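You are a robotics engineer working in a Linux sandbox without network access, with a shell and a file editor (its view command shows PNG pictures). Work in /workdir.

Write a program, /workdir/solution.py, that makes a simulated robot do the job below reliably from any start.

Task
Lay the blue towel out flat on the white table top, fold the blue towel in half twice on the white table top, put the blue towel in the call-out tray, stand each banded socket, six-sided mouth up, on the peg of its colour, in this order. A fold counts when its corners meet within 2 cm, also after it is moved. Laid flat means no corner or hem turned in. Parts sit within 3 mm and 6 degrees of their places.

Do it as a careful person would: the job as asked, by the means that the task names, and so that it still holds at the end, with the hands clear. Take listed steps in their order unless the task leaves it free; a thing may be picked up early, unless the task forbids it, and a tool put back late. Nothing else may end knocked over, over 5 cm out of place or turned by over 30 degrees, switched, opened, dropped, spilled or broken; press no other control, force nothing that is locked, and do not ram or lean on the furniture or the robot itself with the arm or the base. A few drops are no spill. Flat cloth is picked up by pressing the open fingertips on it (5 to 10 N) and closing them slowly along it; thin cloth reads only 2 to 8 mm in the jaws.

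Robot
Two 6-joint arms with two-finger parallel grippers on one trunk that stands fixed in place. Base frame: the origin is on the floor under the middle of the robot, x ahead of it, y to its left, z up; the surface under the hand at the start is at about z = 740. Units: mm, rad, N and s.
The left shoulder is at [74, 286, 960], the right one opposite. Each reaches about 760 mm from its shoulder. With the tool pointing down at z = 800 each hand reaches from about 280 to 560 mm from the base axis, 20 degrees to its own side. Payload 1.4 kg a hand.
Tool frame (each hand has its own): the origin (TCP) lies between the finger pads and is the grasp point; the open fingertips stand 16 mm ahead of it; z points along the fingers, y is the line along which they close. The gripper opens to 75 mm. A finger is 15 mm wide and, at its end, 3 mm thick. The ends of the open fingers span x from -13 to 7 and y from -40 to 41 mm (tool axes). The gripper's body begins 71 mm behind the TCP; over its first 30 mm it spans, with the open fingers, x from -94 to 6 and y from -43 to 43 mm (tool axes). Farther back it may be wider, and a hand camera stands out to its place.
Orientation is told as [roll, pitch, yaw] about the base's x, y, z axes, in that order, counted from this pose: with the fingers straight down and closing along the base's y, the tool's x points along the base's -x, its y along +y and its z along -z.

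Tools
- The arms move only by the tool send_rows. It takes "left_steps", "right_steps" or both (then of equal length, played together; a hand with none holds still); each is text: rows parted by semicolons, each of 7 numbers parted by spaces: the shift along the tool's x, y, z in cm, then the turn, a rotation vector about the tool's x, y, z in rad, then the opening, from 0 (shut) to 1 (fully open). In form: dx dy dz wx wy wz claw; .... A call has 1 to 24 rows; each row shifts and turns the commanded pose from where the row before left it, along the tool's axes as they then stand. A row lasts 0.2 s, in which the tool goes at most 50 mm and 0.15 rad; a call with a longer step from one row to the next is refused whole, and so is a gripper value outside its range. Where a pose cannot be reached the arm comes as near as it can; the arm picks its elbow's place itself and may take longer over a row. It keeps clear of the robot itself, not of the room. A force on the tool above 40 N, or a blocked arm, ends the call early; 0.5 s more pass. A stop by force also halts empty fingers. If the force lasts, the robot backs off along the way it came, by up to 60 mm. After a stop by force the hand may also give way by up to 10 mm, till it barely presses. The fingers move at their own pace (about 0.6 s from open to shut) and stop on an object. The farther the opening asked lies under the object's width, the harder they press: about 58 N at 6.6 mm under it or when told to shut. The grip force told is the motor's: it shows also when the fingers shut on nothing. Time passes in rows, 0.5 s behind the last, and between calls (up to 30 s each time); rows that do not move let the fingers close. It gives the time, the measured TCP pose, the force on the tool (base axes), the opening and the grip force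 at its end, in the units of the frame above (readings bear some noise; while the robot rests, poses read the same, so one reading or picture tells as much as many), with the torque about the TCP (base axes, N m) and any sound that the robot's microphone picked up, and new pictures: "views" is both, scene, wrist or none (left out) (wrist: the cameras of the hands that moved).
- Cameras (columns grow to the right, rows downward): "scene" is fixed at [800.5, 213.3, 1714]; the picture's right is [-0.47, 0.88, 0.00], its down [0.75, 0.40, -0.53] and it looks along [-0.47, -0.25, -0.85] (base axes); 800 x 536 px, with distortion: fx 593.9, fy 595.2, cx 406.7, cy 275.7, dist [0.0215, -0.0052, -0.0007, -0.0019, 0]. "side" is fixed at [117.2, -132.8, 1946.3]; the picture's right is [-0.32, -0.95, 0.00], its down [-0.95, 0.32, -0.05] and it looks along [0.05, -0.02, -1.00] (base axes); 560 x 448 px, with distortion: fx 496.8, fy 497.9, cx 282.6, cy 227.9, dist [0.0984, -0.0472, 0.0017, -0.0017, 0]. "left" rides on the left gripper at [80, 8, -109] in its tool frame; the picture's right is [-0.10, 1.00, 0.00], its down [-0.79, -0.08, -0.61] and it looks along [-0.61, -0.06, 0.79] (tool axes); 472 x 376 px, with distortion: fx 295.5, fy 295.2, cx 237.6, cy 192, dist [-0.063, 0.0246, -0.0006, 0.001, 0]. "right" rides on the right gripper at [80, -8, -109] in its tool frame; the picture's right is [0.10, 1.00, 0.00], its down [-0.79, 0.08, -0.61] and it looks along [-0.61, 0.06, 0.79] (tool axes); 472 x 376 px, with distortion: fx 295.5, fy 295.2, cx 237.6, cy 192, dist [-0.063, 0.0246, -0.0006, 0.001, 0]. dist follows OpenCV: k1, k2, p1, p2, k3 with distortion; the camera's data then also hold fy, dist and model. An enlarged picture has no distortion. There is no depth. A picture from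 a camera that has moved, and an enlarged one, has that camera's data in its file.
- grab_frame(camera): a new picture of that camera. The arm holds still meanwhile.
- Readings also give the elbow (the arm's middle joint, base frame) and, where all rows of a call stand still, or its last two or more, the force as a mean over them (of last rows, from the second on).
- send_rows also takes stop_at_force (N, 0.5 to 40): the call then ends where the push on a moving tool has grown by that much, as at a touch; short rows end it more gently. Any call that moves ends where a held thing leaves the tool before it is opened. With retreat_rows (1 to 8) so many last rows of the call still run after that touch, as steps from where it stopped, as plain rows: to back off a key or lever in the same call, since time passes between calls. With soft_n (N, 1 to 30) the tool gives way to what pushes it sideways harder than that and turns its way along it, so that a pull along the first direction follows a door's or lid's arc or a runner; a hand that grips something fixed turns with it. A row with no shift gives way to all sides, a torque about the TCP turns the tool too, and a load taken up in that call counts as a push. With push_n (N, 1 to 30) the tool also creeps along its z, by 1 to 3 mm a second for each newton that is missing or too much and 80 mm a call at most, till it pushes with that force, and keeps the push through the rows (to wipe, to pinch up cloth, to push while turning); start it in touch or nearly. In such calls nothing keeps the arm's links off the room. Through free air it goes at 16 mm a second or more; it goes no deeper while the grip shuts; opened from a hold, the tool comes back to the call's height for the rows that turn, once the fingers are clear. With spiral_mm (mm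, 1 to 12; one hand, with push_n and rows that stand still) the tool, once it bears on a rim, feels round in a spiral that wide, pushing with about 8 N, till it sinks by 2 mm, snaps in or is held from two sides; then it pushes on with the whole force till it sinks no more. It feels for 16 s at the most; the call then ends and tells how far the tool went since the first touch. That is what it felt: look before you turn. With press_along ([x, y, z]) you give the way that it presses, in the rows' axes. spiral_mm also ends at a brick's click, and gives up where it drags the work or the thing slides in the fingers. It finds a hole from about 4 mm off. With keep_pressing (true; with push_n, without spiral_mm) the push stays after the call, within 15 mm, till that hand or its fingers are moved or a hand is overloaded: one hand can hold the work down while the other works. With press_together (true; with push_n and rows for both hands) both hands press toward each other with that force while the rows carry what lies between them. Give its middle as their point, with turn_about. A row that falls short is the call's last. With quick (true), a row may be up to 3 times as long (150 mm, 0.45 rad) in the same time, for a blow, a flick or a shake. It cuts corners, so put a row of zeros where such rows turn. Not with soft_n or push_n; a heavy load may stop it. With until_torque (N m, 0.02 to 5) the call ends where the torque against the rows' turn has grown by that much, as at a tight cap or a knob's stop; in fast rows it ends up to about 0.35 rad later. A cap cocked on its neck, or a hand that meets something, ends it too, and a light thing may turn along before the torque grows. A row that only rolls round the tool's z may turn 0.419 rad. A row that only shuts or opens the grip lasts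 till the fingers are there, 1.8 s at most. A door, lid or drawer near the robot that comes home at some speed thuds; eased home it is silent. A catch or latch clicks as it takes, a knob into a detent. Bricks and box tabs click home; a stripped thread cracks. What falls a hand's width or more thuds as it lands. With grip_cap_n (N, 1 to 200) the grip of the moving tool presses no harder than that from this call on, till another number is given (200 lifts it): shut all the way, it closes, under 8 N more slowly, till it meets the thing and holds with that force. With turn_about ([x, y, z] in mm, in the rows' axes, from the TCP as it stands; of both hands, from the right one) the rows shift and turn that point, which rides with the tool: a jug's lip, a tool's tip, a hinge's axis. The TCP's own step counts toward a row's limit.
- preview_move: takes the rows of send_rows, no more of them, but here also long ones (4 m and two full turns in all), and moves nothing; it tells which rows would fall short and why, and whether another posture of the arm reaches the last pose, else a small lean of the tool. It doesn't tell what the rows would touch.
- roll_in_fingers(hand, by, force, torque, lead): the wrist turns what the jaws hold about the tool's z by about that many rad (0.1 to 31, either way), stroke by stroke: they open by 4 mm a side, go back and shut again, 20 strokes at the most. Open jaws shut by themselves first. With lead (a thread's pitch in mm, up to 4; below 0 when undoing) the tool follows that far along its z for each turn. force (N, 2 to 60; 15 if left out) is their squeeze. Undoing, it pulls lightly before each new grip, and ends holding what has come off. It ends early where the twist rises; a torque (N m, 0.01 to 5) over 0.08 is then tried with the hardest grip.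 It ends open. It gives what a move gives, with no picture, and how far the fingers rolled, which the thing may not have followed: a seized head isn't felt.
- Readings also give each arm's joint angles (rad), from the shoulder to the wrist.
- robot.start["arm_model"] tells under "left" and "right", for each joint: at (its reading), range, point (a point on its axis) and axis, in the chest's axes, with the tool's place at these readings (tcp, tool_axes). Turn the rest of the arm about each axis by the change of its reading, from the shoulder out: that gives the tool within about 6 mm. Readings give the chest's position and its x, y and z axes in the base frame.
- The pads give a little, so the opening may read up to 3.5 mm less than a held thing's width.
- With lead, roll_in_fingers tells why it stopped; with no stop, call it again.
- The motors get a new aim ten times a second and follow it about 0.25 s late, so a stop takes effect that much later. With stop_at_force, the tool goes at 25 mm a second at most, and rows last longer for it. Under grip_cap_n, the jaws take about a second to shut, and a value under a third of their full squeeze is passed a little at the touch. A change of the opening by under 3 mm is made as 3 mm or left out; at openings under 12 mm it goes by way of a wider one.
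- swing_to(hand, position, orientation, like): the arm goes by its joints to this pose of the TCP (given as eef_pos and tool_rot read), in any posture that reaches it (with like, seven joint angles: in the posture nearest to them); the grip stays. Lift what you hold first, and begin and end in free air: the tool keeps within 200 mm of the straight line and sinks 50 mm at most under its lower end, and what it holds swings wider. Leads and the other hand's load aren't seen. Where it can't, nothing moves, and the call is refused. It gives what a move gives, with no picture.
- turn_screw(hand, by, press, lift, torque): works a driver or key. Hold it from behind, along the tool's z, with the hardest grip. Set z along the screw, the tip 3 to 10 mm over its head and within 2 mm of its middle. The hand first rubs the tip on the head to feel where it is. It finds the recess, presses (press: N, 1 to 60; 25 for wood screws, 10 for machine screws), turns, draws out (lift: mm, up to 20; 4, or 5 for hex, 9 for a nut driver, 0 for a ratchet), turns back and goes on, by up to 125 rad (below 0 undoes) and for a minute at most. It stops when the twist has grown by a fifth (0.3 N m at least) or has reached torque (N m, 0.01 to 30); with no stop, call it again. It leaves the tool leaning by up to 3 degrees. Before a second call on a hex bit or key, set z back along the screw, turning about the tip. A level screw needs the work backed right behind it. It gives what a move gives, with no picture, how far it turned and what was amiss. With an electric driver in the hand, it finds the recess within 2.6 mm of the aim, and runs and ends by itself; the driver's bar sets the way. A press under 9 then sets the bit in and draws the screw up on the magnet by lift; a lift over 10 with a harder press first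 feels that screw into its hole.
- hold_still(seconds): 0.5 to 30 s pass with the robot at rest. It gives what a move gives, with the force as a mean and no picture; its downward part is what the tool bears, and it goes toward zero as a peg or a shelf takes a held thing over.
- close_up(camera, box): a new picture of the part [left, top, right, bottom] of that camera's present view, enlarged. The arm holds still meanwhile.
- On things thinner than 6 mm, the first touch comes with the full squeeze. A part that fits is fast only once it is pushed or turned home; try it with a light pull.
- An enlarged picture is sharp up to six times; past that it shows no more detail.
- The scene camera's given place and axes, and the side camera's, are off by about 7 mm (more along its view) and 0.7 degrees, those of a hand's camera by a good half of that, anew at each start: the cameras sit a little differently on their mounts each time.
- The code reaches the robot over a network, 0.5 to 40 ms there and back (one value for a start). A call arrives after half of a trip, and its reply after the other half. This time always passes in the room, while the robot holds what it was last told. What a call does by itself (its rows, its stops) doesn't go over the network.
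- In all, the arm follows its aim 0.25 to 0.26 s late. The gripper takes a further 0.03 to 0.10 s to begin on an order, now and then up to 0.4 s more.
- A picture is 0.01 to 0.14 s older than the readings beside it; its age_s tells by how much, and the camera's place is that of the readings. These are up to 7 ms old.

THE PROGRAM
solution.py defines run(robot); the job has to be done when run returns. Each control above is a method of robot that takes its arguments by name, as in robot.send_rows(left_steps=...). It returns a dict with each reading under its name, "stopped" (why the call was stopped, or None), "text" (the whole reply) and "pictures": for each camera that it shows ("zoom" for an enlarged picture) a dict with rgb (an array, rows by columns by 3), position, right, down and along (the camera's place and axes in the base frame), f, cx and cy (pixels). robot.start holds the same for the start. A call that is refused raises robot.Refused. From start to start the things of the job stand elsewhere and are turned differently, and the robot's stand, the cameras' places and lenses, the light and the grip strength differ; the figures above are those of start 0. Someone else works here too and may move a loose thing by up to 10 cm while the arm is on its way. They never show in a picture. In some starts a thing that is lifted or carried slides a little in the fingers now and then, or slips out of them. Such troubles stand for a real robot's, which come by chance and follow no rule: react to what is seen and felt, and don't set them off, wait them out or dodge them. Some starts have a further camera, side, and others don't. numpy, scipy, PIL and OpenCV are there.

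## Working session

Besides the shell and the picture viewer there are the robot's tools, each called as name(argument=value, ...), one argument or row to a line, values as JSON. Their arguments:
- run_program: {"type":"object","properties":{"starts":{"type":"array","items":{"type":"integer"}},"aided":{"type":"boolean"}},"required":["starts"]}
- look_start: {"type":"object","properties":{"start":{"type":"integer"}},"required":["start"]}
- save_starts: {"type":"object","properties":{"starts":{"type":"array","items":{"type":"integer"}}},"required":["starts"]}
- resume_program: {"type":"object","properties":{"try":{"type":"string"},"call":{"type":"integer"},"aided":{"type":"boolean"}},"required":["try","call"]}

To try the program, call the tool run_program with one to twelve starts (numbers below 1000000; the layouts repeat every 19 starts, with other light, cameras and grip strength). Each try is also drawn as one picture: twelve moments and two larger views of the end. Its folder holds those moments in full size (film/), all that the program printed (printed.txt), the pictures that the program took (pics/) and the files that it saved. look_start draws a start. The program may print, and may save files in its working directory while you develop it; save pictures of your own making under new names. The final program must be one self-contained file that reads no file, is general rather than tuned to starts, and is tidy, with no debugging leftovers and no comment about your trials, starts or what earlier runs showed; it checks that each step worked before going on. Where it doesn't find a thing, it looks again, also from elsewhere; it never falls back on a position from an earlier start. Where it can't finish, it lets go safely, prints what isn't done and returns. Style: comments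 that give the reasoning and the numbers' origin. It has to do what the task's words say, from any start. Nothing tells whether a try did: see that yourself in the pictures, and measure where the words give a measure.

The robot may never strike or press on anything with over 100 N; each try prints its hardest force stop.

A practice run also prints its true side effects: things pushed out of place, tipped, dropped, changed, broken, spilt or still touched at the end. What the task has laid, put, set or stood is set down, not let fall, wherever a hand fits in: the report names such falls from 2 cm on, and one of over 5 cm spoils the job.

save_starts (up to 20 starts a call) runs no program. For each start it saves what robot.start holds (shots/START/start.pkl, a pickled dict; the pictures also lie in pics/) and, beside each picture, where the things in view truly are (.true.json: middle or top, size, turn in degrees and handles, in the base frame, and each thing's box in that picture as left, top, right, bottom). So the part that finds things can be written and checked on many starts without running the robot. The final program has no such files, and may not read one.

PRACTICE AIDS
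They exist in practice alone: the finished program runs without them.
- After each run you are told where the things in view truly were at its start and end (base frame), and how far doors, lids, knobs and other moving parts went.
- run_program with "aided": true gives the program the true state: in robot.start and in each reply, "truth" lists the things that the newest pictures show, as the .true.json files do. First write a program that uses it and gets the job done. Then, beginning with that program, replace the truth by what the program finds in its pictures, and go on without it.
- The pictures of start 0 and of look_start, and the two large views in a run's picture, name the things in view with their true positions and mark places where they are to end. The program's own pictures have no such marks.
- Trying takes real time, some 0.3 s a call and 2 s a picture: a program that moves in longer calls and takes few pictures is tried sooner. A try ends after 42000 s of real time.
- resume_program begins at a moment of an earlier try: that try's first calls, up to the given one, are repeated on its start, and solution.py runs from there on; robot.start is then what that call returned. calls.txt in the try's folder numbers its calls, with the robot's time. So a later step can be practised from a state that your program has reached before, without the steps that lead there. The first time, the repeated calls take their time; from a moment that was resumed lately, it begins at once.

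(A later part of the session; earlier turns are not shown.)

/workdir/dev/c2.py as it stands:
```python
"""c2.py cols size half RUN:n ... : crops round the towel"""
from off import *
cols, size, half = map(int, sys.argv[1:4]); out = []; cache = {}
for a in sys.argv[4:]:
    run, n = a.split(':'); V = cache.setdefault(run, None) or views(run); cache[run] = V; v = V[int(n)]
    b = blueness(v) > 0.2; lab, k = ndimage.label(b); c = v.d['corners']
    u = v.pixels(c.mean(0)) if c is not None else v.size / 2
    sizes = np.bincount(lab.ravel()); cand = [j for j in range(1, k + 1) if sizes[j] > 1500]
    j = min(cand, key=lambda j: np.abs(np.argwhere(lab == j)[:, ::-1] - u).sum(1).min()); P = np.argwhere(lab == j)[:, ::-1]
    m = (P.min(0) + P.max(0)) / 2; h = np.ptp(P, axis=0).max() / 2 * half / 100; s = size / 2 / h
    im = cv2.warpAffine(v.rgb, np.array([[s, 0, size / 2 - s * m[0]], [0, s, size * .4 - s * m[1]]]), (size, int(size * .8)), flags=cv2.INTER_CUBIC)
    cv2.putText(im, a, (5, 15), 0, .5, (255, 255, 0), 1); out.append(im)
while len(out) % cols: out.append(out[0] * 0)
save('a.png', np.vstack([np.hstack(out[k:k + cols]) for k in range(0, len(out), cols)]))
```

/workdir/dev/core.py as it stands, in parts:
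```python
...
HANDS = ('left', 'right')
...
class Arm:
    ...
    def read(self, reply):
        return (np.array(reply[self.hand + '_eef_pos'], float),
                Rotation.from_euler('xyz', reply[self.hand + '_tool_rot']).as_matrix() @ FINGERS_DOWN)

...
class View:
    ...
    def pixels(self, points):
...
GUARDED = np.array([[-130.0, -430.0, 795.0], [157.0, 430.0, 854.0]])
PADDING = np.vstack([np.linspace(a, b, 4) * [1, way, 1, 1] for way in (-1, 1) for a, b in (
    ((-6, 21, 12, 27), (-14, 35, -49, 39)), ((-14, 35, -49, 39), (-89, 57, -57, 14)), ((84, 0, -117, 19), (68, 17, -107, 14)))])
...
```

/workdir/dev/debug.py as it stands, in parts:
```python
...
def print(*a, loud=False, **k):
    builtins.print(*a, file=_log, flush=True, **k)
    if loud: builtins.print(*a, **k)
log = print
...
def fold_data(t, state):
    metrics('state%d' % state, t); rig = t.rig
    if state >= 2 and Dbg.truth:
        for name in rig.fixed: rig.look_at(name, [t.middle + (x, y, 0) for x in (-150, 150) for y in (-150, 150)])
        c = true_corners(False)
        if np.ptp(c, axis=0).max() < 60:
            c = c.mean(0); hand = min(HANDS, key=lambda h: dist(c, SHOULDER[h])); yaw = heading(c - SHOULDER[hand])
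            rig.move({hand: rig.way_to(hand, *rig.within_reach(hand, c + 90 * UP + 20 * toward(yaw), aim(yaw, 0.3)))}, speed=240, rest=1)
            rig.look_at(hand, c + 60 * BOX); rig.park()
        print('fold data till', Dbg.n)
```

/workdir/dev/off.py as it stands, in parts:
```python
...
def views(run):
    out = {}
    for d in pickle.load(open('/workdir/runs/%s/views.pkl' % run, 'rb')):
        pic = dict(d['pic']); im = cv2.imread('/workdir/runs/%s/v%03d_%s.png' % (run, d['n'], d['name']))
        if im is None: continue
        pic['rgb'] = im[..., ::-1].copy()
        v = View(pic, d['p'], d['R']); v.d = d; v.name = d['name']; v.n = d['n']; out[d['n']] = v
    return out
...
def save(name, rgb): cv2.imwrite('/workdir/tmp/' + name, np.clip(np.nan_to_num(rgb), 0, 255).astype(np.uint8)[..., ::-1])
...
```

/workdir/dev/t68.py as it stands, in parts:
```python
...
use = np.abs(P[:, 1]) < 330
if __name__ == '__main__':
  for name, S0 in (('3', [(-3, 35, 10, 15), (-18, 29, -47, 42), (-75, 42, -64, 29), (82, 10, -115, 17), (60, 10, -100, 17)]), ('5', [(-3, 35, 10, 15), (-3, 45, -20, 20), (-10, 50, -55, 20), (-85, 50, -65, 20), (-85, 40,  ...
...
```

View /workdir/tmp/a.png

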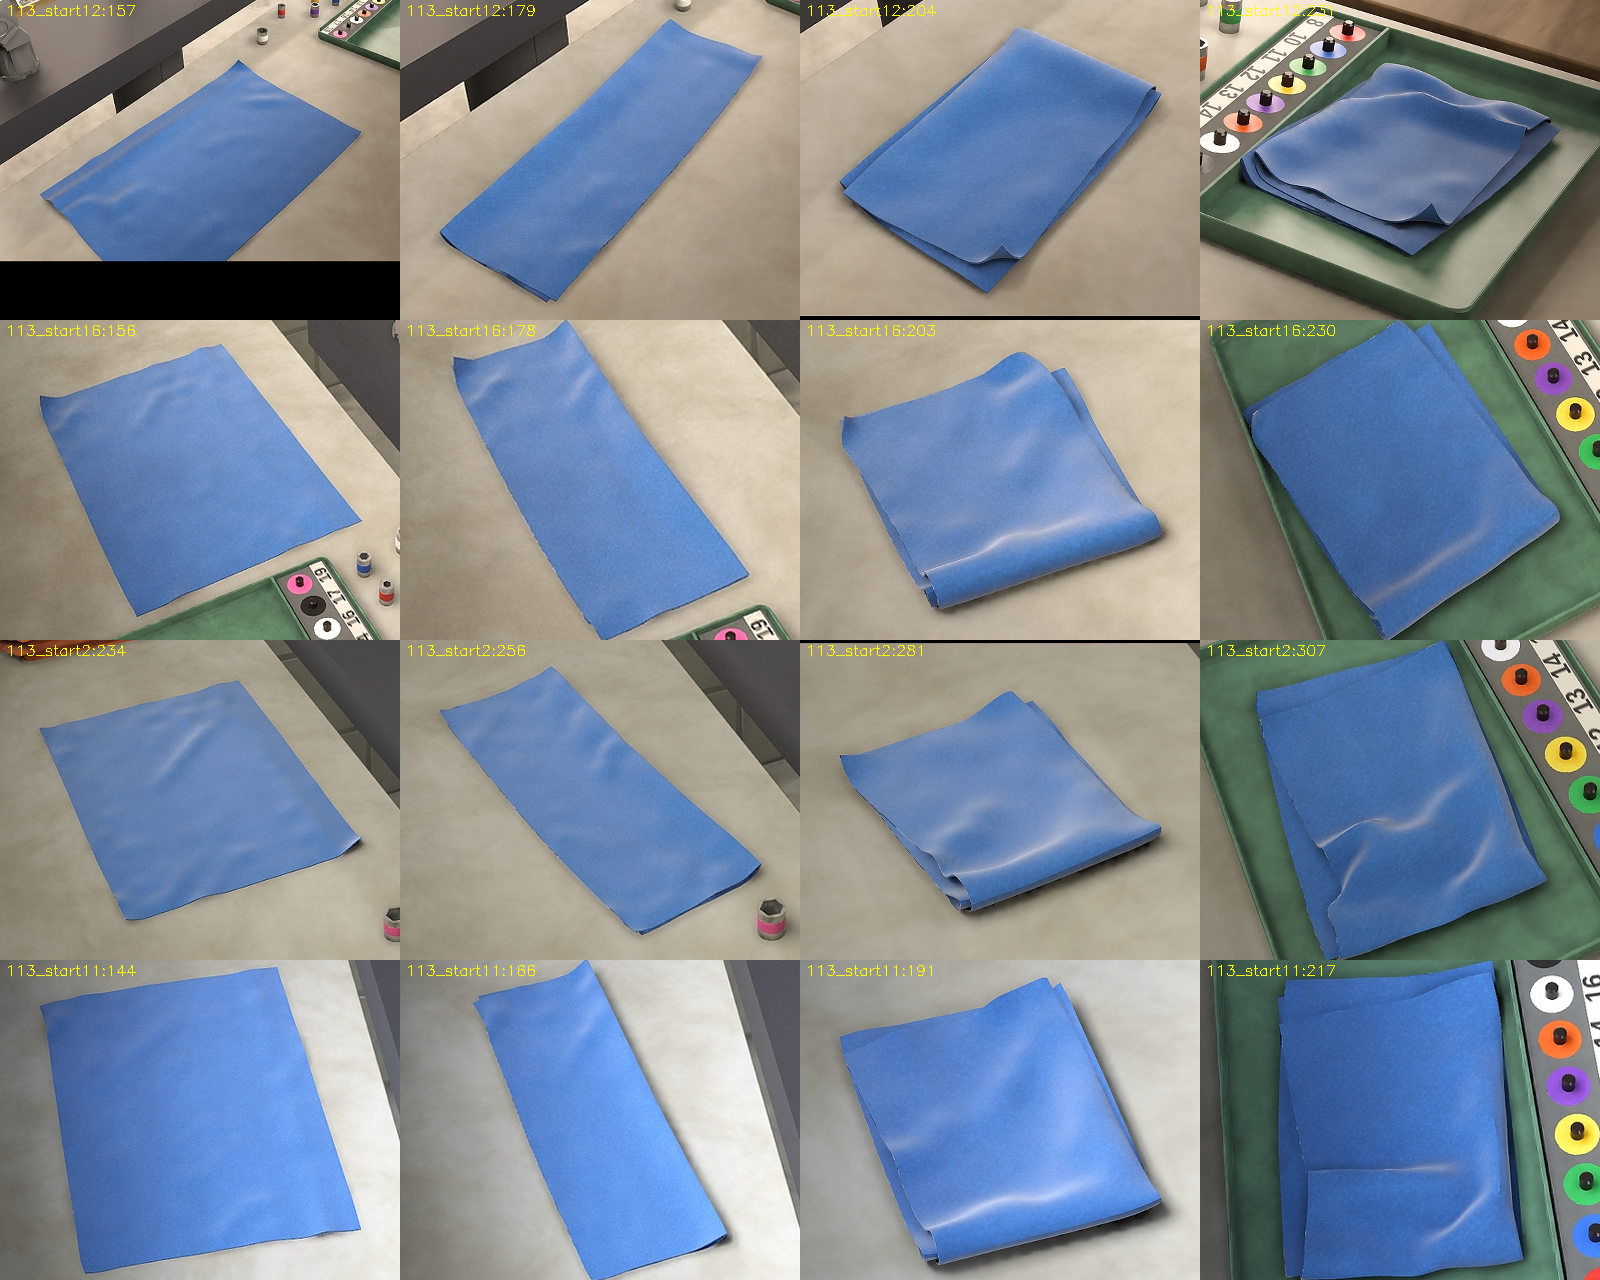

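```bash
cd /workdir/runs; for s in 11 4 16; do echo == $s; awk '/^into tray/{c++} c==1' 113_start$s/log.txt | head -14 | grep -v "o75" | cut -c1-120; done; for s in 5 3 4 7 9 17; do grep "SNAP turned\|SNAP scooped" 113_start$s/log.txt | tail -2 | cut -c1-100; done; cd ../dev;  python3 c2.py 4 400 115 113_start11:201 113_start11:208 113_start2:291 113_start2:298 113_start12:214 113_start12:221 113_start16:213 113_start16:220
```

```text
== 11
into tray left 0.17 0.0
  #199 t432 r21 l [347,-95,864] F[-3,4,-1] o74.6 g0 
as_seen [8.705,-7.004,-0.004,0.015] 67 0.91
  #202 t434 r3 l [355,-112,785] F[-6,8,0] o44.7 g0 
  #203 t435 r3 l [355,-115,761] F[-1,0,1] o44.7 g0 
  #204 t436 r1 l [354,-114,753] F[1,0,2] o44.7 g0 
  #205 t438 r8 l [353,-113,744] F[4,-4,11] o44.7 g0 
  #206 t445 r11 l [357,-151,747] F[0,1,10] o5.9 g11 
  #207 t447 r2 l [359,-146,762] F[3,-3,0] o2.9 g54 
SNAP scooped 208 [[465,135,6],[432,144,6],[461,135,1],[452,143,1]] l[265,83,22] o2.9 gap 275
  #209 t452 r24 l [465,145,781] F[4,-2,-1] o2.9 g54 
  #210 t458 r24 l [471,465,775] F[-7,-3,0] o2.9 g54 
SNAP dragged 211 [[-110,326,12],[-141,340,10],[-115,330,5],[-119,335,5]] l[-317,301,35] o2.9 gap 629
  #212 t459 r4 l [472,488,781] F[-4,-2,0] o50.2 g0 
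== 4
into tray left 0.30 0.0
as_seen [-3.124,-4.872,0.003,-0.001] 69 0.97
  #451 t916 r3 l [349,-109,785] F[-1,1,1] o45.1 g0 
  #452 t917 r3 l [351,-108,760] F[-2,2,1] o45.1 g0 
  #453 t918 r1 l [350,-107,751] F[7,-7,-2] o45.1 g0 
  #454 t920 r8 l [349,-108,738] F[-1,3,9] o45.1 g0 
  #455 t924 r11 l [354,-143,737] F[-3,5,10] o4.2 g54 
  #456 t925 r2 l [354,-139,762] F[1,0,-2] o3.7 g52 
SNAP scooped 457 [[453,138,5],[451,135,4],[452,132,2],[450,125,1]] l[259,64,22] o3.7 gap 275
  #458 t930 r24 l [479,143,781] F[-4,0,0] o3.7 g53 
  #459 t936 r24 l [485,462,772] F[6,3,-1] o3.7 g53 
SNAP dragged 460 [[-105,328,10],[-108,327,8],[-107,325,7],[-110,320,5]] l[-310,298,32] o3.7 gap 629
  #461 t937 r4 l [485,486,778] F[0,1,0] o49.5 g0 
== 16
into tray right 0.86 0.0
  #211 t419 r15 r [377,-350,862] F[2,-1,1] o74.4 g0 
as_seen [-1.598,-7.649,0.0,0.0] 46 1.00
  #214 t421 r3 r [377,-372,786] F[0,0,2] o45.3 g0 
  #215 t422 r3 r [377,-372,760] F[-5,0,2] o45.3 g0 
  #216 t423 r1 r [377,-372,754] F[-2,0,1] o45.3 g0 
  #217 t425 r8 r [376,-374,742] F[-2,0,9] o45.3 g0 
  #218 t432 r11 r [375,-404,742] F[2,3,10] o5.1 g11 
  #219 t434 r2 r [376,-405,767] F[3,0,-1] o2.7 g52 
SNAP scooped 220 [[461,152,1],[440,149,19],[447,142,1],[442,145,2]] r[271,71,27] o2.7 gap 622
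  #221 t439 r24 r [463,-108,793] F[8,6,-2] o2.7 g52 
  #222 t444 r20 r [466,157,770] F[8,9,-2] o2.7 g52 
SNAP dragged 223 [[-111,276,8],[-129,271,23],[-119,263,5],[-124,265,6]] r[-289,174,30] o2.7 gap 316
  #224 t445 r4 r [467,184,779] F[-4,-6,1] o50.1 g0 
SNAP turned 241 [[434,142,4],[434,142,1],[434,141,7],[431,140,5]] r[412,15,17] o2.3 gap 639
SNAP scooped 264 [[437,146,4],[437,145,1],[434,145,7],[434,144,5]] r[255,78,29] o3.9 gap 627
SNAP turned 189 [[429,131,1],[425,137,2],[446,138,3],[435,141,4]] r[416,20,16] o2.4 gap 639
SNAP scooped 212 [[444,126,1],[439,133,2],[459,133,3],[450,137,5]] r[260,79,30] o6.5 gap 625
SNAP turned 434 [[437,144,5],[434,140,4],[436,137,2],[433,131,1]] r[419,11,15] o2.2 gap 581
SNAP scooped 457 [[453,138,5],[451,135,4],[452,132,2],[450,125,1]] l[259,64,22] o3.7 gap 275
SNAP turned 241 [[439,142,2],[435,140,1],[445,147,6],[440,144,4]] r[423,27,16] o2.6 gap 639
SNAP scooped 264 [[446,152,2],[441,150,1],[448,158,6],[445,154,4]] r[270,76,30] o4.1 gap 625
SNAP turned 552 [[436,135,2],[435,131,1],[437,141,9],[430,137,3]] r[417,10,17] o2.3 gap 639
SNAP scooped 575 [[437,143,2],[434,139,1],[435,149,9],[431,144,3]] r[256,65,30] o3.8 gap 625
SNAP turned 450 [[433,145,1],[424,147,2],[442,144,1],[434,150,4]] r[417,18,16] o2.6 gap 637
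SNAP scooped 473 [[444,143,1],[435,145,2],[453,143,1],[445,148,4]] r[263,81,29] o4.1 gap 622
```

View /workdir/tmp/a.png

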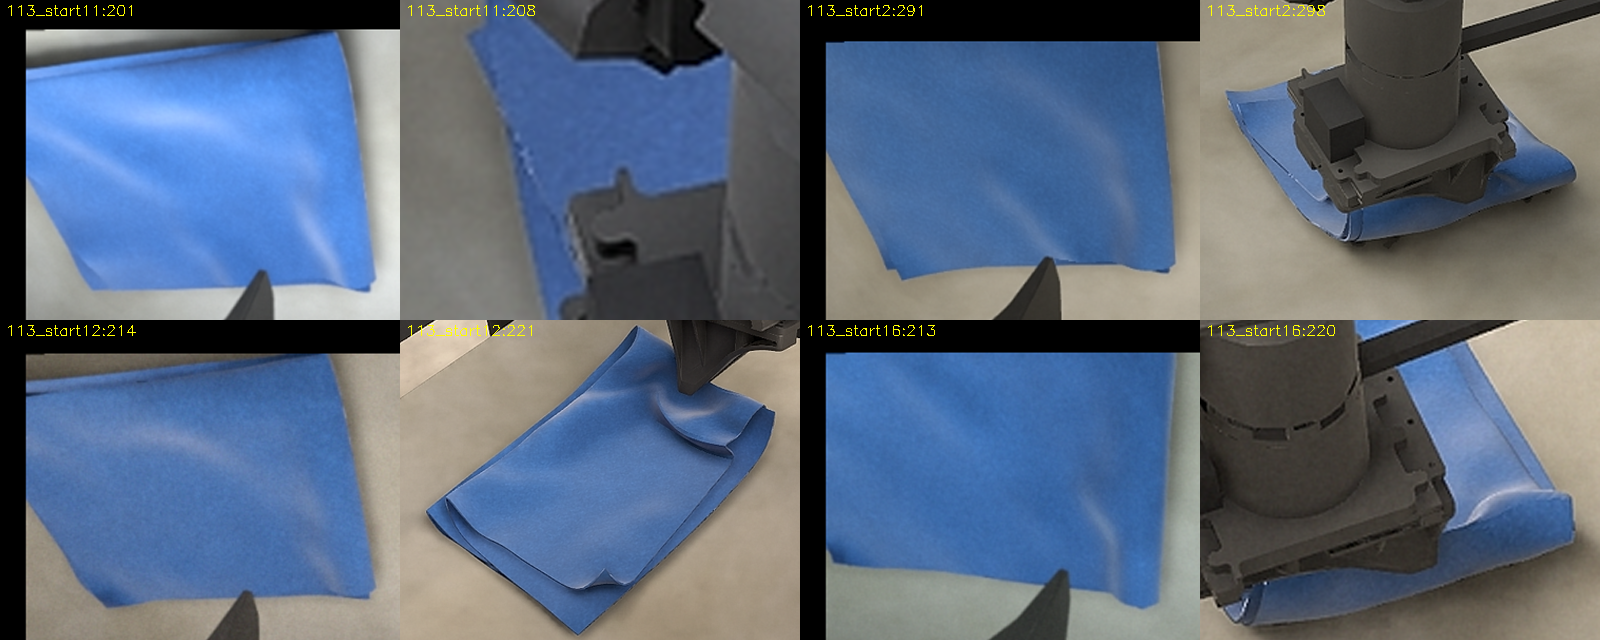

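```bash
cd /workdir; cd dev; cat > dog.py <<'EOF'
"""heights of corners 0..3 at each survey where the towel lies open"""
import sys, glob, re, numpy as np
for d in sorted(glob.glob('/workdir/runs/%s_start*' % sys.argv[1]), key=lambda d: int(d.split('start')[1])):
    L = open(d + '/log.txt').read().split('\n'); out = []; t = 0
    for i, l in enumerate(L):
        m = re.match(r'  #(\d+) t(\d+)', l)
        if m: t = m[2]
        if l.startswith('pressed corner'): out.append('P')
        if l.startswith('RES flat'): out.append('|F|')
        if l.startswith('flat?') and 'towel' in L[i - 1]:
            w = L[i - 1].split(); c = np.array(eval(w[1]))
            if float(w[2]) > 0.93:
                k = c[:, 0].argsort()[:2]
                out.append(','.join(('%d' % (c[j, 2] - 741)) + ('n' if j in k else '') for j in (1, 3)) + ('!' if c[[0, 2], 2].max() > 752 else ''))
    print(d.split('start')[1], ' '.join(out))
EOF
python3 dog.py 113
```

```text
0 
2 7,16n |F|
3 8,0n |F|
4 0,16n |F| 0,17n 19,15n |F|
5 0,0n 1n,0 |F|
7 0n,20 P 0n,14 |F|
9 6,0n 6,0n |F| 5,0n P 5,0n 0n,11 P 0n,9 |F|
11 0n,0 |F|
12 22n,0 P 21n,0 |F|
14 0n,0 0n,0 0,4n 18n,11 18n,20 18n,20 0n,0 P
16 0n,24 |F| 13n,12 P 13n,12 |F|
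17 0,0n |F|
```

```bash
cd /workdir; cat dev/q.py; grep -B14 -A6 "pressed corner" runs/113_start12/log.txt | cut -c1-130; cat dev/p36.py
```

```text
"""q.py RUN CALL "k=v,..." ... : queue experiments"""
import sys, pickle, time
for i, a in enumerate(sys.argv[3:] or ['']):
    pickle.dump(dict(run=sys.argv[1], call=int(sys.argv[2]), **eval('dict(%s)' % a)), open('/workdir/tmp/queue/%.3f_%d.pkl' % (time.time(), i), 'wb'))
  #142 t282 r24 l [182,495,936] F[2,3,0] o75.0 g0 | r [113,-540,933] F[0,3,-2] o74.6 g0 
  #143 t283 r6 l [52,558,952] F[-1,-4,-2] o75.0 g0 | r [53,-560,951] F[0,3,-2] o74.6 g0 
survey at 145 1
     towel [[528,19,746],[252,23,763],[210,-389,741],[496,-406,741]] 0.99 top 763.0 apart ['287', '517']
flat? short by [-1,8,1,0] area 0.992 blunt [15,2,4,3] skew 1
  #146 t288 r18 l [277,28,843] F[0,0,2] o75.0 g0 
as_seen [-0.728,-5.719,0.003,0.001] 51 1.00
  #149 t290 r3 l [259,8,786] F[1,0,2] o0.0 g43 
  #150 t291 r3 l [259,8,754] F[0,1,1] o0.0 g43 
  #151 t292 r1 l [260,8,747] F[-3,4,2] o0.0 g43 
  #152 t294 r8 l [259,7,745] F[0,2,6] o0.0 g43 
  #153 t295 r4 l [236,33,748] F[2,-2,-2] o0.0 g43 
  #154 t298 r10 l [235,31,745] F[-2,2,9] o0.0 g42 
  #155 t299 r3 l [236,32,790] F[0,-1,-2] o0.0 g43 
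pressed corner left [234,44,742]
  #156 t303 r18 l [52,560,950] F[1,3,2] o75.0 g0 
survey at 158 1
     towel [[528,19,746],[244,35,762],[210,-389,741],[496,-406,741]] 0.99 top 762.0 apart ['287', '517']
flat? short by [-2,8,1,0] area 0.995 blunt [10,3,4,2] skew 2
RES flat   t303 #158 open 0.99 d01 285 d23 287 d03 427 d12 426 d02 517 d13 509
bed 0.40 [235,80,740] -81
# from a resumed moment: carry on with the job from state Q['done']
@guarded
def run(robot):
    rig, shop, q = restore(robot)
    t = Towel(shop); t.middle = shop.lane.place(100, TOWEL_LONG / 2)
    steps = t.fold_lengthwise, t.fold_across, t.put_in_tray
    if 'along' in q: t.along = toward(np.radians(q['along']))
    outline = t.survey()[0]
    for done in range(q['done'], q.get('last', 3)):
        made = steps[done](outline)
        t.put_down(); outline = t.survey()[0]
        print('STEP', done, made, loud=True); metrics('state%d' % (done + made), t); snap(t, 'end%d' % done)
        ok = [lambda: t.is_folded(outline, TOWEL_LONG), lambda: t.is_folded(outline, PACKET_LONG), lambda: t.is_in_tray(outline)][done]()
        print('ok', ok, loud=True)
        if not made: break
```

```bash
cd /workdir/dev; cat > packs.py <<'EOF'
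"""packet moments of a batch: (run, state, {camera: view}, true corners)"""
from off import *
def packs(*batches):
    out = []
    for b in batches:
      for d in sorted(glob.glob('/workdir/runs/%s_start*' % b), key=lambda d: int(d.split('start')[1])):
        run = d.split('/')[-1]; L = open(d + '/log.txt').read().split('\n'); V = None
        for l in L:
            if l.startswith('RES state'): state, n = int(l[9]), int(l.split()[3][1:])
            if l.startswith('fold data till'):
                V = V or views(run); vs = {('hand' if V[k].name in HANDS else V[k].name): V[k] for k in sorted(V) if n < k <= int(l.split()[-1])}
                out.append((run, state, vs, V[n].d['corners'], [V[k] for k in (n - 1, n) if k in V and V[k].name not in HANDS]))
    return out
if __name__ == '__main__':
    tiles = []
    for run, state, vs, c, _ in packs('113'):
        v = vs.get(sys.argv[1])
        if v is None: continue
        u = v.pixels(c.mean(0)); s = 260 / (90 * v.focal[0] / np.linalg.norm(c.mean(0) - v.p))
        im = cv2.warpAffine(v.rgb, np.array([[s, 0, 130 - s * u[0]], [0, s, 110 - s * u[1]]]), (260, 220), flags=cv2.INTER_AREA)
        cv2.putText(im, '%s s%d d%.0f' % (run[9:], state, np.linalg.norm(c[:, None] - c, axis=-1).max()), (5, 15), 0, .5, (255, 255, 0), 1); tiles.append(im)
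    while len(tiles) % 6: tiles.append(tiles[0] * 0)
    save('a.png', np.vstack([np.hstack(tiles[k:k + 6]) for k in range(0, len(tiles), 6)]))
EOF
python3 packs.py hand; cp ../tmp/a.png ../tmp/b.png; python3 packs.py scene
```

```text
(no output)
```

View /workdir/tmp/b.png

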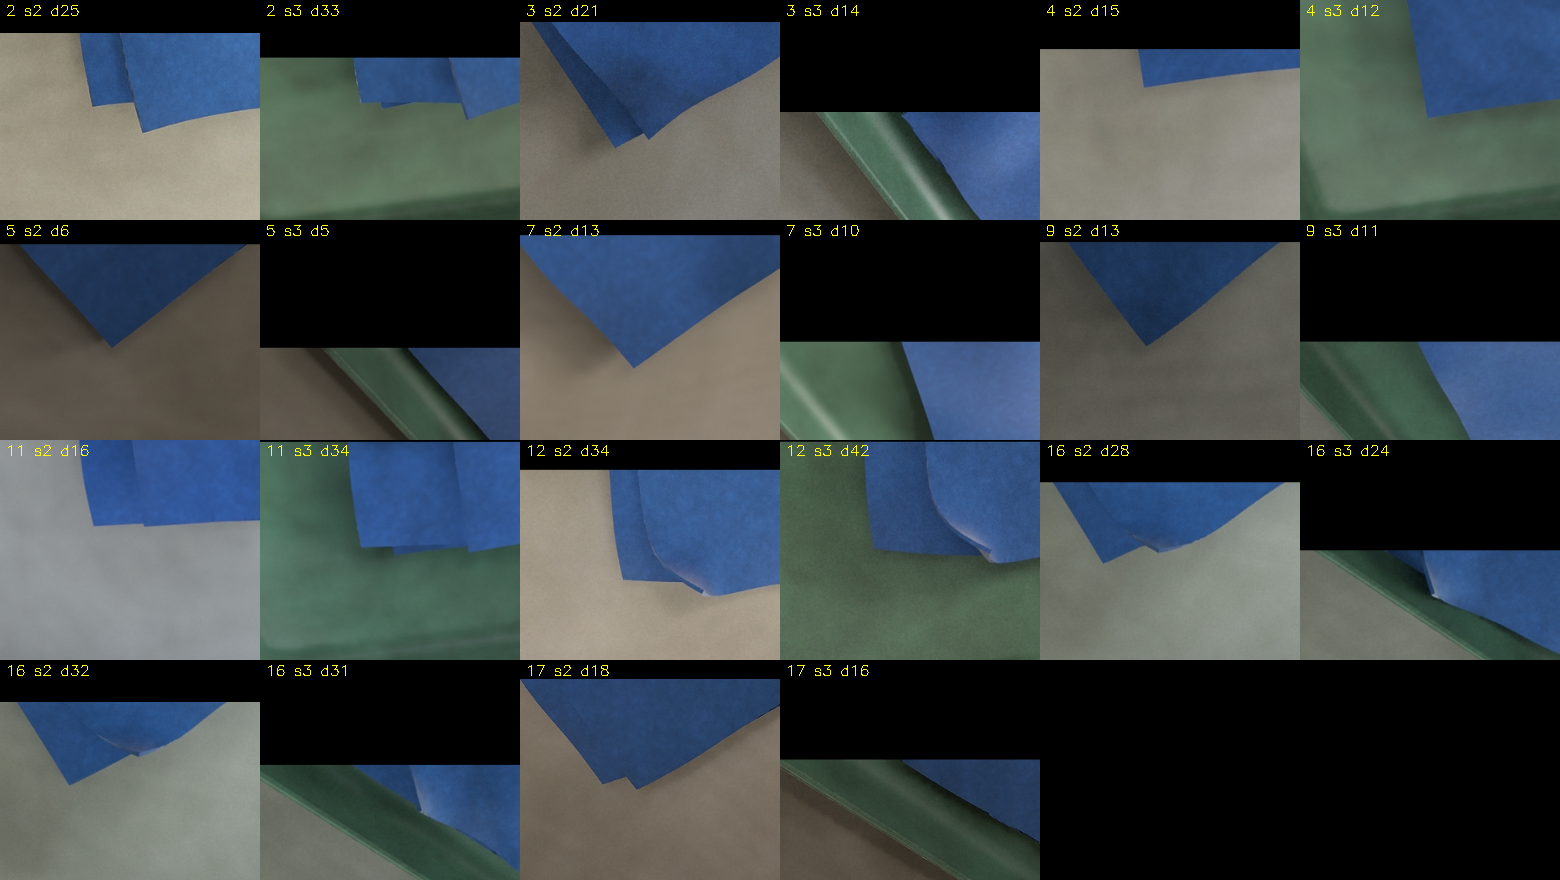

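```bash
cd /workdir && wc -l src/*.py dev/debug.py && ls runs 2>/dev/null | tail -5; ls
```

```text
   148 src/10_geometry.py
    80 src/20_view.py
   306 src/30_rig.py
   268 src/40_rail.py
    78 src/45_table.py
   184 src/50_outline.py
   221 src/60_towel.py
   300 src/62_lay.py
   289 src/64_fold.py
   203 src/70_sight.py
   308 src/72_sockets.py
   231 src/74_handle.py
   103 src/80_job.py
   127 dev/debug.py
  2846 total
113_start5
113_start7
113_start9
114_start11
115_start11
build.sh
dev
pics
runs
shots
solution.py
src
start0
tmp
```

```bash
cd /workdir && cat src/10_geometry.py src/20_view.py
```

```text
from contextlib import suppress
from itertools import product

import cv2
import numpy as np
from scipy import ndimage
from scipy.optimize import least_squares
from scipy.spatial.transform import Rotation

HANDS = ('left', 'right')
AHEAD, UP = np.array([1.0, 0.0, 0.0]), np.array([0.0, 0.0, 1.0])
TABLE_Z = 740.0  # given in the task


# ----------------------------------------------------------------------------------------------
# Geometry and the arms' kinematics
# ----------------------------------------------------------------------------------------------

def rot(v):
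    """Rotation matrix of a rotation vector."""
    return cv2.Rodrigues(np.asarray(v, float))[0]


def rotvec(R):
    return Rotation.from_matrix(R).as_rotvec()


def unit(v):
    v = np.asarray(v, float)
    return v / max(np.linalg.norm(v), 1e-9)


def dist(a, b):
    """Distance on the table, heights left aside."""
    return np.hypot(*np.moveaxis(np.asarray(a, float)[..., :2] - np.asarray(b, float)[..., :2], -1, 0))


def at_height(p, z):
    p = np.asarray(p, float)
    return np.concatenate([p[..., :2], np.broadcast_to(np.asarray(z, float)[..., None], p.shape[:-1] + (1,))], -1)


def heading(v):
    return np.arctan2(v[1], v[0])


def toward(angle):
    return np.array([np.cos(angle), np.sin(angle), 0.0])


def wrap(angle):
    return (angle + np.pi) % (2 * np.pi) - np.pi


FINGERS_DOWN = np.diag([-1.0, 1.0, -1.0])


def aim(yaw, lean=0.0):
    """Tool axes with the fingers leaning from straight down toward `yaw`; the jaws close level."""
    return rot([0, 0, yaw]) @ rot([0, -lean, 0]) @ FINGERS_DOWN


def trailing(R, forward, angle):
    """Tool axes tilted so that the fingers point back against the way that the hand goes."""
    return rot(np.cross(UP, forward) * angle) @ R


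# Link lengths and joint ranges as robot.start["arm_model"] gives them. The joints are taken as
# base turn, shoulder, elbow, wrist pitch, wrist yaw and roll.
SHOULDER = {'left': np.array([60.0, 300.0, 960.0]), 'right': np.array([60.0, -300.0, 960.0])}
SHOULDER_OUT, UPPER_ARM, FOREARM, FOREARM_BEND, WRIST = 20.0, 264.0, 252.24, 0.2402, 74.0
WRIST_TO_TCP = np.array([43.6, 0.0, 166.5])
# The elbow is kept 0.25 rad from straight, which costs 4 mm of reach: a stretched arm cannot tell forces.
JOINT_LOW = np.array([-2.58, -1.535, FOREARM_BEND + 0.25, -1.535, -1.535, -2.059])
JOINT_HIGH = np.array([2.58, 2.059, 3.054, 1.535, 1.535, 2.059])


def chain(hand, q):
    """Places of shoulder, elbow, wrist pitch, wrist yaw and TCP, and the tool's axes."""
    R = rot([0, 0, q[0]])
    points = [SHOULDER[hand] + R[:, 0] * SHOULDER_OUT]
    for length, pitch in ((UPPER_ARM, q[1]), (FOREARM, q[1] + q[2] - FOREARM_BEND), (WRIST, q[1] + q[2] + q[3])):
        points.append(points[-1] + length * (np.sin(pitch) * R[:, 0] + np.cos(pitch) * UP))
    R = R @ rot([0, q[1] + q[2] + q[3], 0]) @ rot([-q[4], 0, 0]) @ rot([0, 0, q[5]])
    return np.array(points + [points[-1] + R @ WRIST_TO_TCP]), R


def joints_for(hand, p, R):
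    """Closed-form inverse of chain(), elbow up. Out of reach, the elbow comes out past its stop."""
    w = p - R @ WRIST_TO_TCP - SHOULDER[hand]
    turn = heading(w)
    out, side, z = toward(turn), toward(turn + np.pi / 2), R[:, 2]
    pitch = np.arctan2(z @ out, z[2]) % (2 * np.pi)
    r, h = w @ out - SHOULDER_OUT - WRIST * np.sin(pitch), w[2] - WRIST * np.cos(pitch)
    c = (r * r + h * h - UPPER_ARM ** 2 - FOREARM ** 2) / (2 * UPPER_ARM * FOREARM)
    bend = np.arccos(max(c, -1.0)) if c <= 1 else 1 - c
    shoulder = np.arctan2(r, h) - np.arctan2(FOREARM * np.sin(bend), UPPER_ARM + FOREARM * np.cos(bend))
    x0 = out * np.cos(pitch) - UP * np.sin(pitch)
    return np.array([turn, shoulder, bend + FOREARM_BEND, pitch - shoulder - bend - FOREARM_BEND,
                     np.arcsin(np.clip(z @ side, -1, 1)), np.arctan2(R[:, 0] @ np.cross(z, x0), R[:, 0] @ x0)])


class Arm:
    """Converts between what the motors read and where the hand truly is.

    The task says that the two differ by millimetres and 2 to 6 degrees. That is modelled by a zero
    error of each joint, sag of the three pitch joints in step with the hand's lever about them,
    a shift of the whole arm and an error of the camera's mount. `error` holds these 18 numbers.
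    """
    SPREAD = np.r_[0.02, 0.02, 0.02, 0.05, 0.05, 0.05,  # joint zeros, rad
                   0.02, 0.02, 0.02,                    # sag, rad per metre of lever
                   2.0, 2.0, 2.0,                       # shift, mm
                   3.0, 3.0, 4.0, 0.006, 0.006, 0.006]  # mount: "a good half" of 7 mm and 0.7 degrees
    USUAL = np.r_[np.zeros(6), 0.02, 0.02, 0.02, np.zeros(9)]

    def __init__(self, hand, start):
        self.hand = hand
        self.error = self.USUAL.copy()
        p, R = self.read(start)
        view = View(start['pictures'][hand])
        self.mount = R.T @ (view.p - p), R.T @ view.R

    def read(self, reply):
        return (np.array(reply[self.hand + '_eef_pos'], float),
                Rotation.from_euler('xyz', reply[self.hand + '_tool_rot']).as_matrix() @ FINGERS_DOWN)

    def joint_error(self, q, error):
        points, _ = chain(self.hand, q)
        levers = (points[4] - points[:3]) @ toward(q[0]) / 1000
        return error[:6] + np.r_[0, error[6:9] * levers, 0, 0]

    def true_pose(self, q, error=None):
        error = self.error if error is None else error
        points, R = chain(self.hand, q + self.joint_error(q, error))
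        return points[4] + error[9:12], R

    def motor_joints(self, p, R):
        q = joints_for(self.hand, p - self.error[9:12], R)
        return q - self.joint_error(q - self.error[:6], self.error)

    def camera_in_tool(self, error=None):
        error = self.error if error is None else error
        return self.mount[0] + error[12:15], rot(error[15:18]) @ self.mount[1]

    def camera_pose(self, q, error=None):
        p, R = self.true_pose(q, error)
        place, axes = self.camera_in_tool(error)
        return p + R @ place, R @ axes


# ----------------------------------------------------------------------------------------------
# Pictures
# ----------------------------------------------------------------------------------------------

class View:
    """A picture with its lens and its camera's pose (the reported one, unless another is given)."""

    def __init__(self, picture, p=None, R=None):
        self.picture = picture
        self.rgb = picture['rgb']
        self.size = np.array(self.rgb.shape[1::-1])
        self.focal = np.array([picture['f'], picture.get('fy', picture['f'])])
        self.centre = np.array([picture['cx'], picture['cy']])
        self.lens = np.asarray(picture.get('dist', np.zeros(5)), float)
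        if R is None:
            p = np.array(picture['position'], float)
            R = Rotation.from_matrix(np.stack([picture[k] for k in ('right', 'down', 'along')], 1)).as_matrix()
        self.p, self.R = p, R

    def moved(self, step, about):
        """The same picture as if taken from a pose shifted by step[:3] and turned by step[3:]."""
        Q = rot(step[3:])
        return View(self.picture, about + Q @ (self.p - about) + step[:3], Q @ self.R)

    def pixels(self, points):
        d = (np.asarray(points, float) - self.p) @ self.R
        z = np.maximum(d[..., 2], 1.0)
        x, y = d[..., 0] / z, d[..., 1] / z
        if self.lens.any():
            k1, k2, p1, p2, _ = self.lens
            r2 = np.minimum(x * x + y * y, 1.5)  # the polynomial folds back far outside the picture
            k = 1 + k1 * r2 + k2 * r2 * r2
            x, y = x * k + 2 * p1 * x * y + p2 * (r2 + 2 * x * x), y * k + p1 * (r2 + 2 * y * y) + 2 * p2 * x * y
        return np.stack([x, y], -1) * self.focal + self.centre

    def shows(self, points, border=0):
        uv = self.pixels(points)
        return ((uv >= border) & (uv <= self.size - 1 - border)).all(-1)

    def rays(self, pixels):
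        xy = (np.asarray(pixels, float) - self.centre) / self.focal
        if self.lens.any():
            xy = cv2.undistortPoints(xy.reshape(-1, 1, 2), np.eye(3), self.lens).reshape(xy.shape)
        return np.concatenate([xy, np.ones_like(xy[..., :1])], -1) @ self.R.T

    def on_level(self, pixels, z):
        """Where the pixels' rays meet the level plane at height z."""
        d = self.rays(pixels)
        return self.p + d * ((z - self.p[2]) / np.minimum(d[..., 2], -1e-3))[..., None]

    def sample(self, points, image=None):
        """The image's values (colours, unless another image is given) at points; NaN outside."""
        uv = self.pixels(points).astype(np.float32)
        count = uv.size // 2
        grid = np.pad(uv.reshape(-1, 2), ((0, 1000 - count % 1000), (0, 0))).reshape(-1, 1000, 2)  # remap wants a picture's shape
        image = np.asarray(self.rgb if image is None else image, np.float32)
        out = cv2.remap(image, grid, None, cv2.INTER_LINEAR, borderValue=(np.nan,) * 4)
        return out.reshape((-1,) + image.shape[2:])[:count].reshape(uv.shape[:-1] + image.shape[2:])


class Plan:
    """A square grid on a level plane, for pictures resampled as seen from straight above."""

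    def __init__(self, centre, half, cell):
        self.cell = cell
        self.count = int(2 * half / cell) + 1
        self.origin = np.asarray(centre, float) - [half, half, 0]

    def points(self):
        steps = np.arange(self.count) * self.cell
        x, y = np.meshgrid(steps, steps)
        return self.origin + np.stack([x, y, np.zeros_like(x)], -1)

    def place(self, cells):
        return at_height(np.asarray(cells, float) * self.cell + self.origin[:2], self.origin[2])

    def cells(self, points):
        return (np.asarray(points, float)[..., :2] - self.origin[:2]) / self.cell
```

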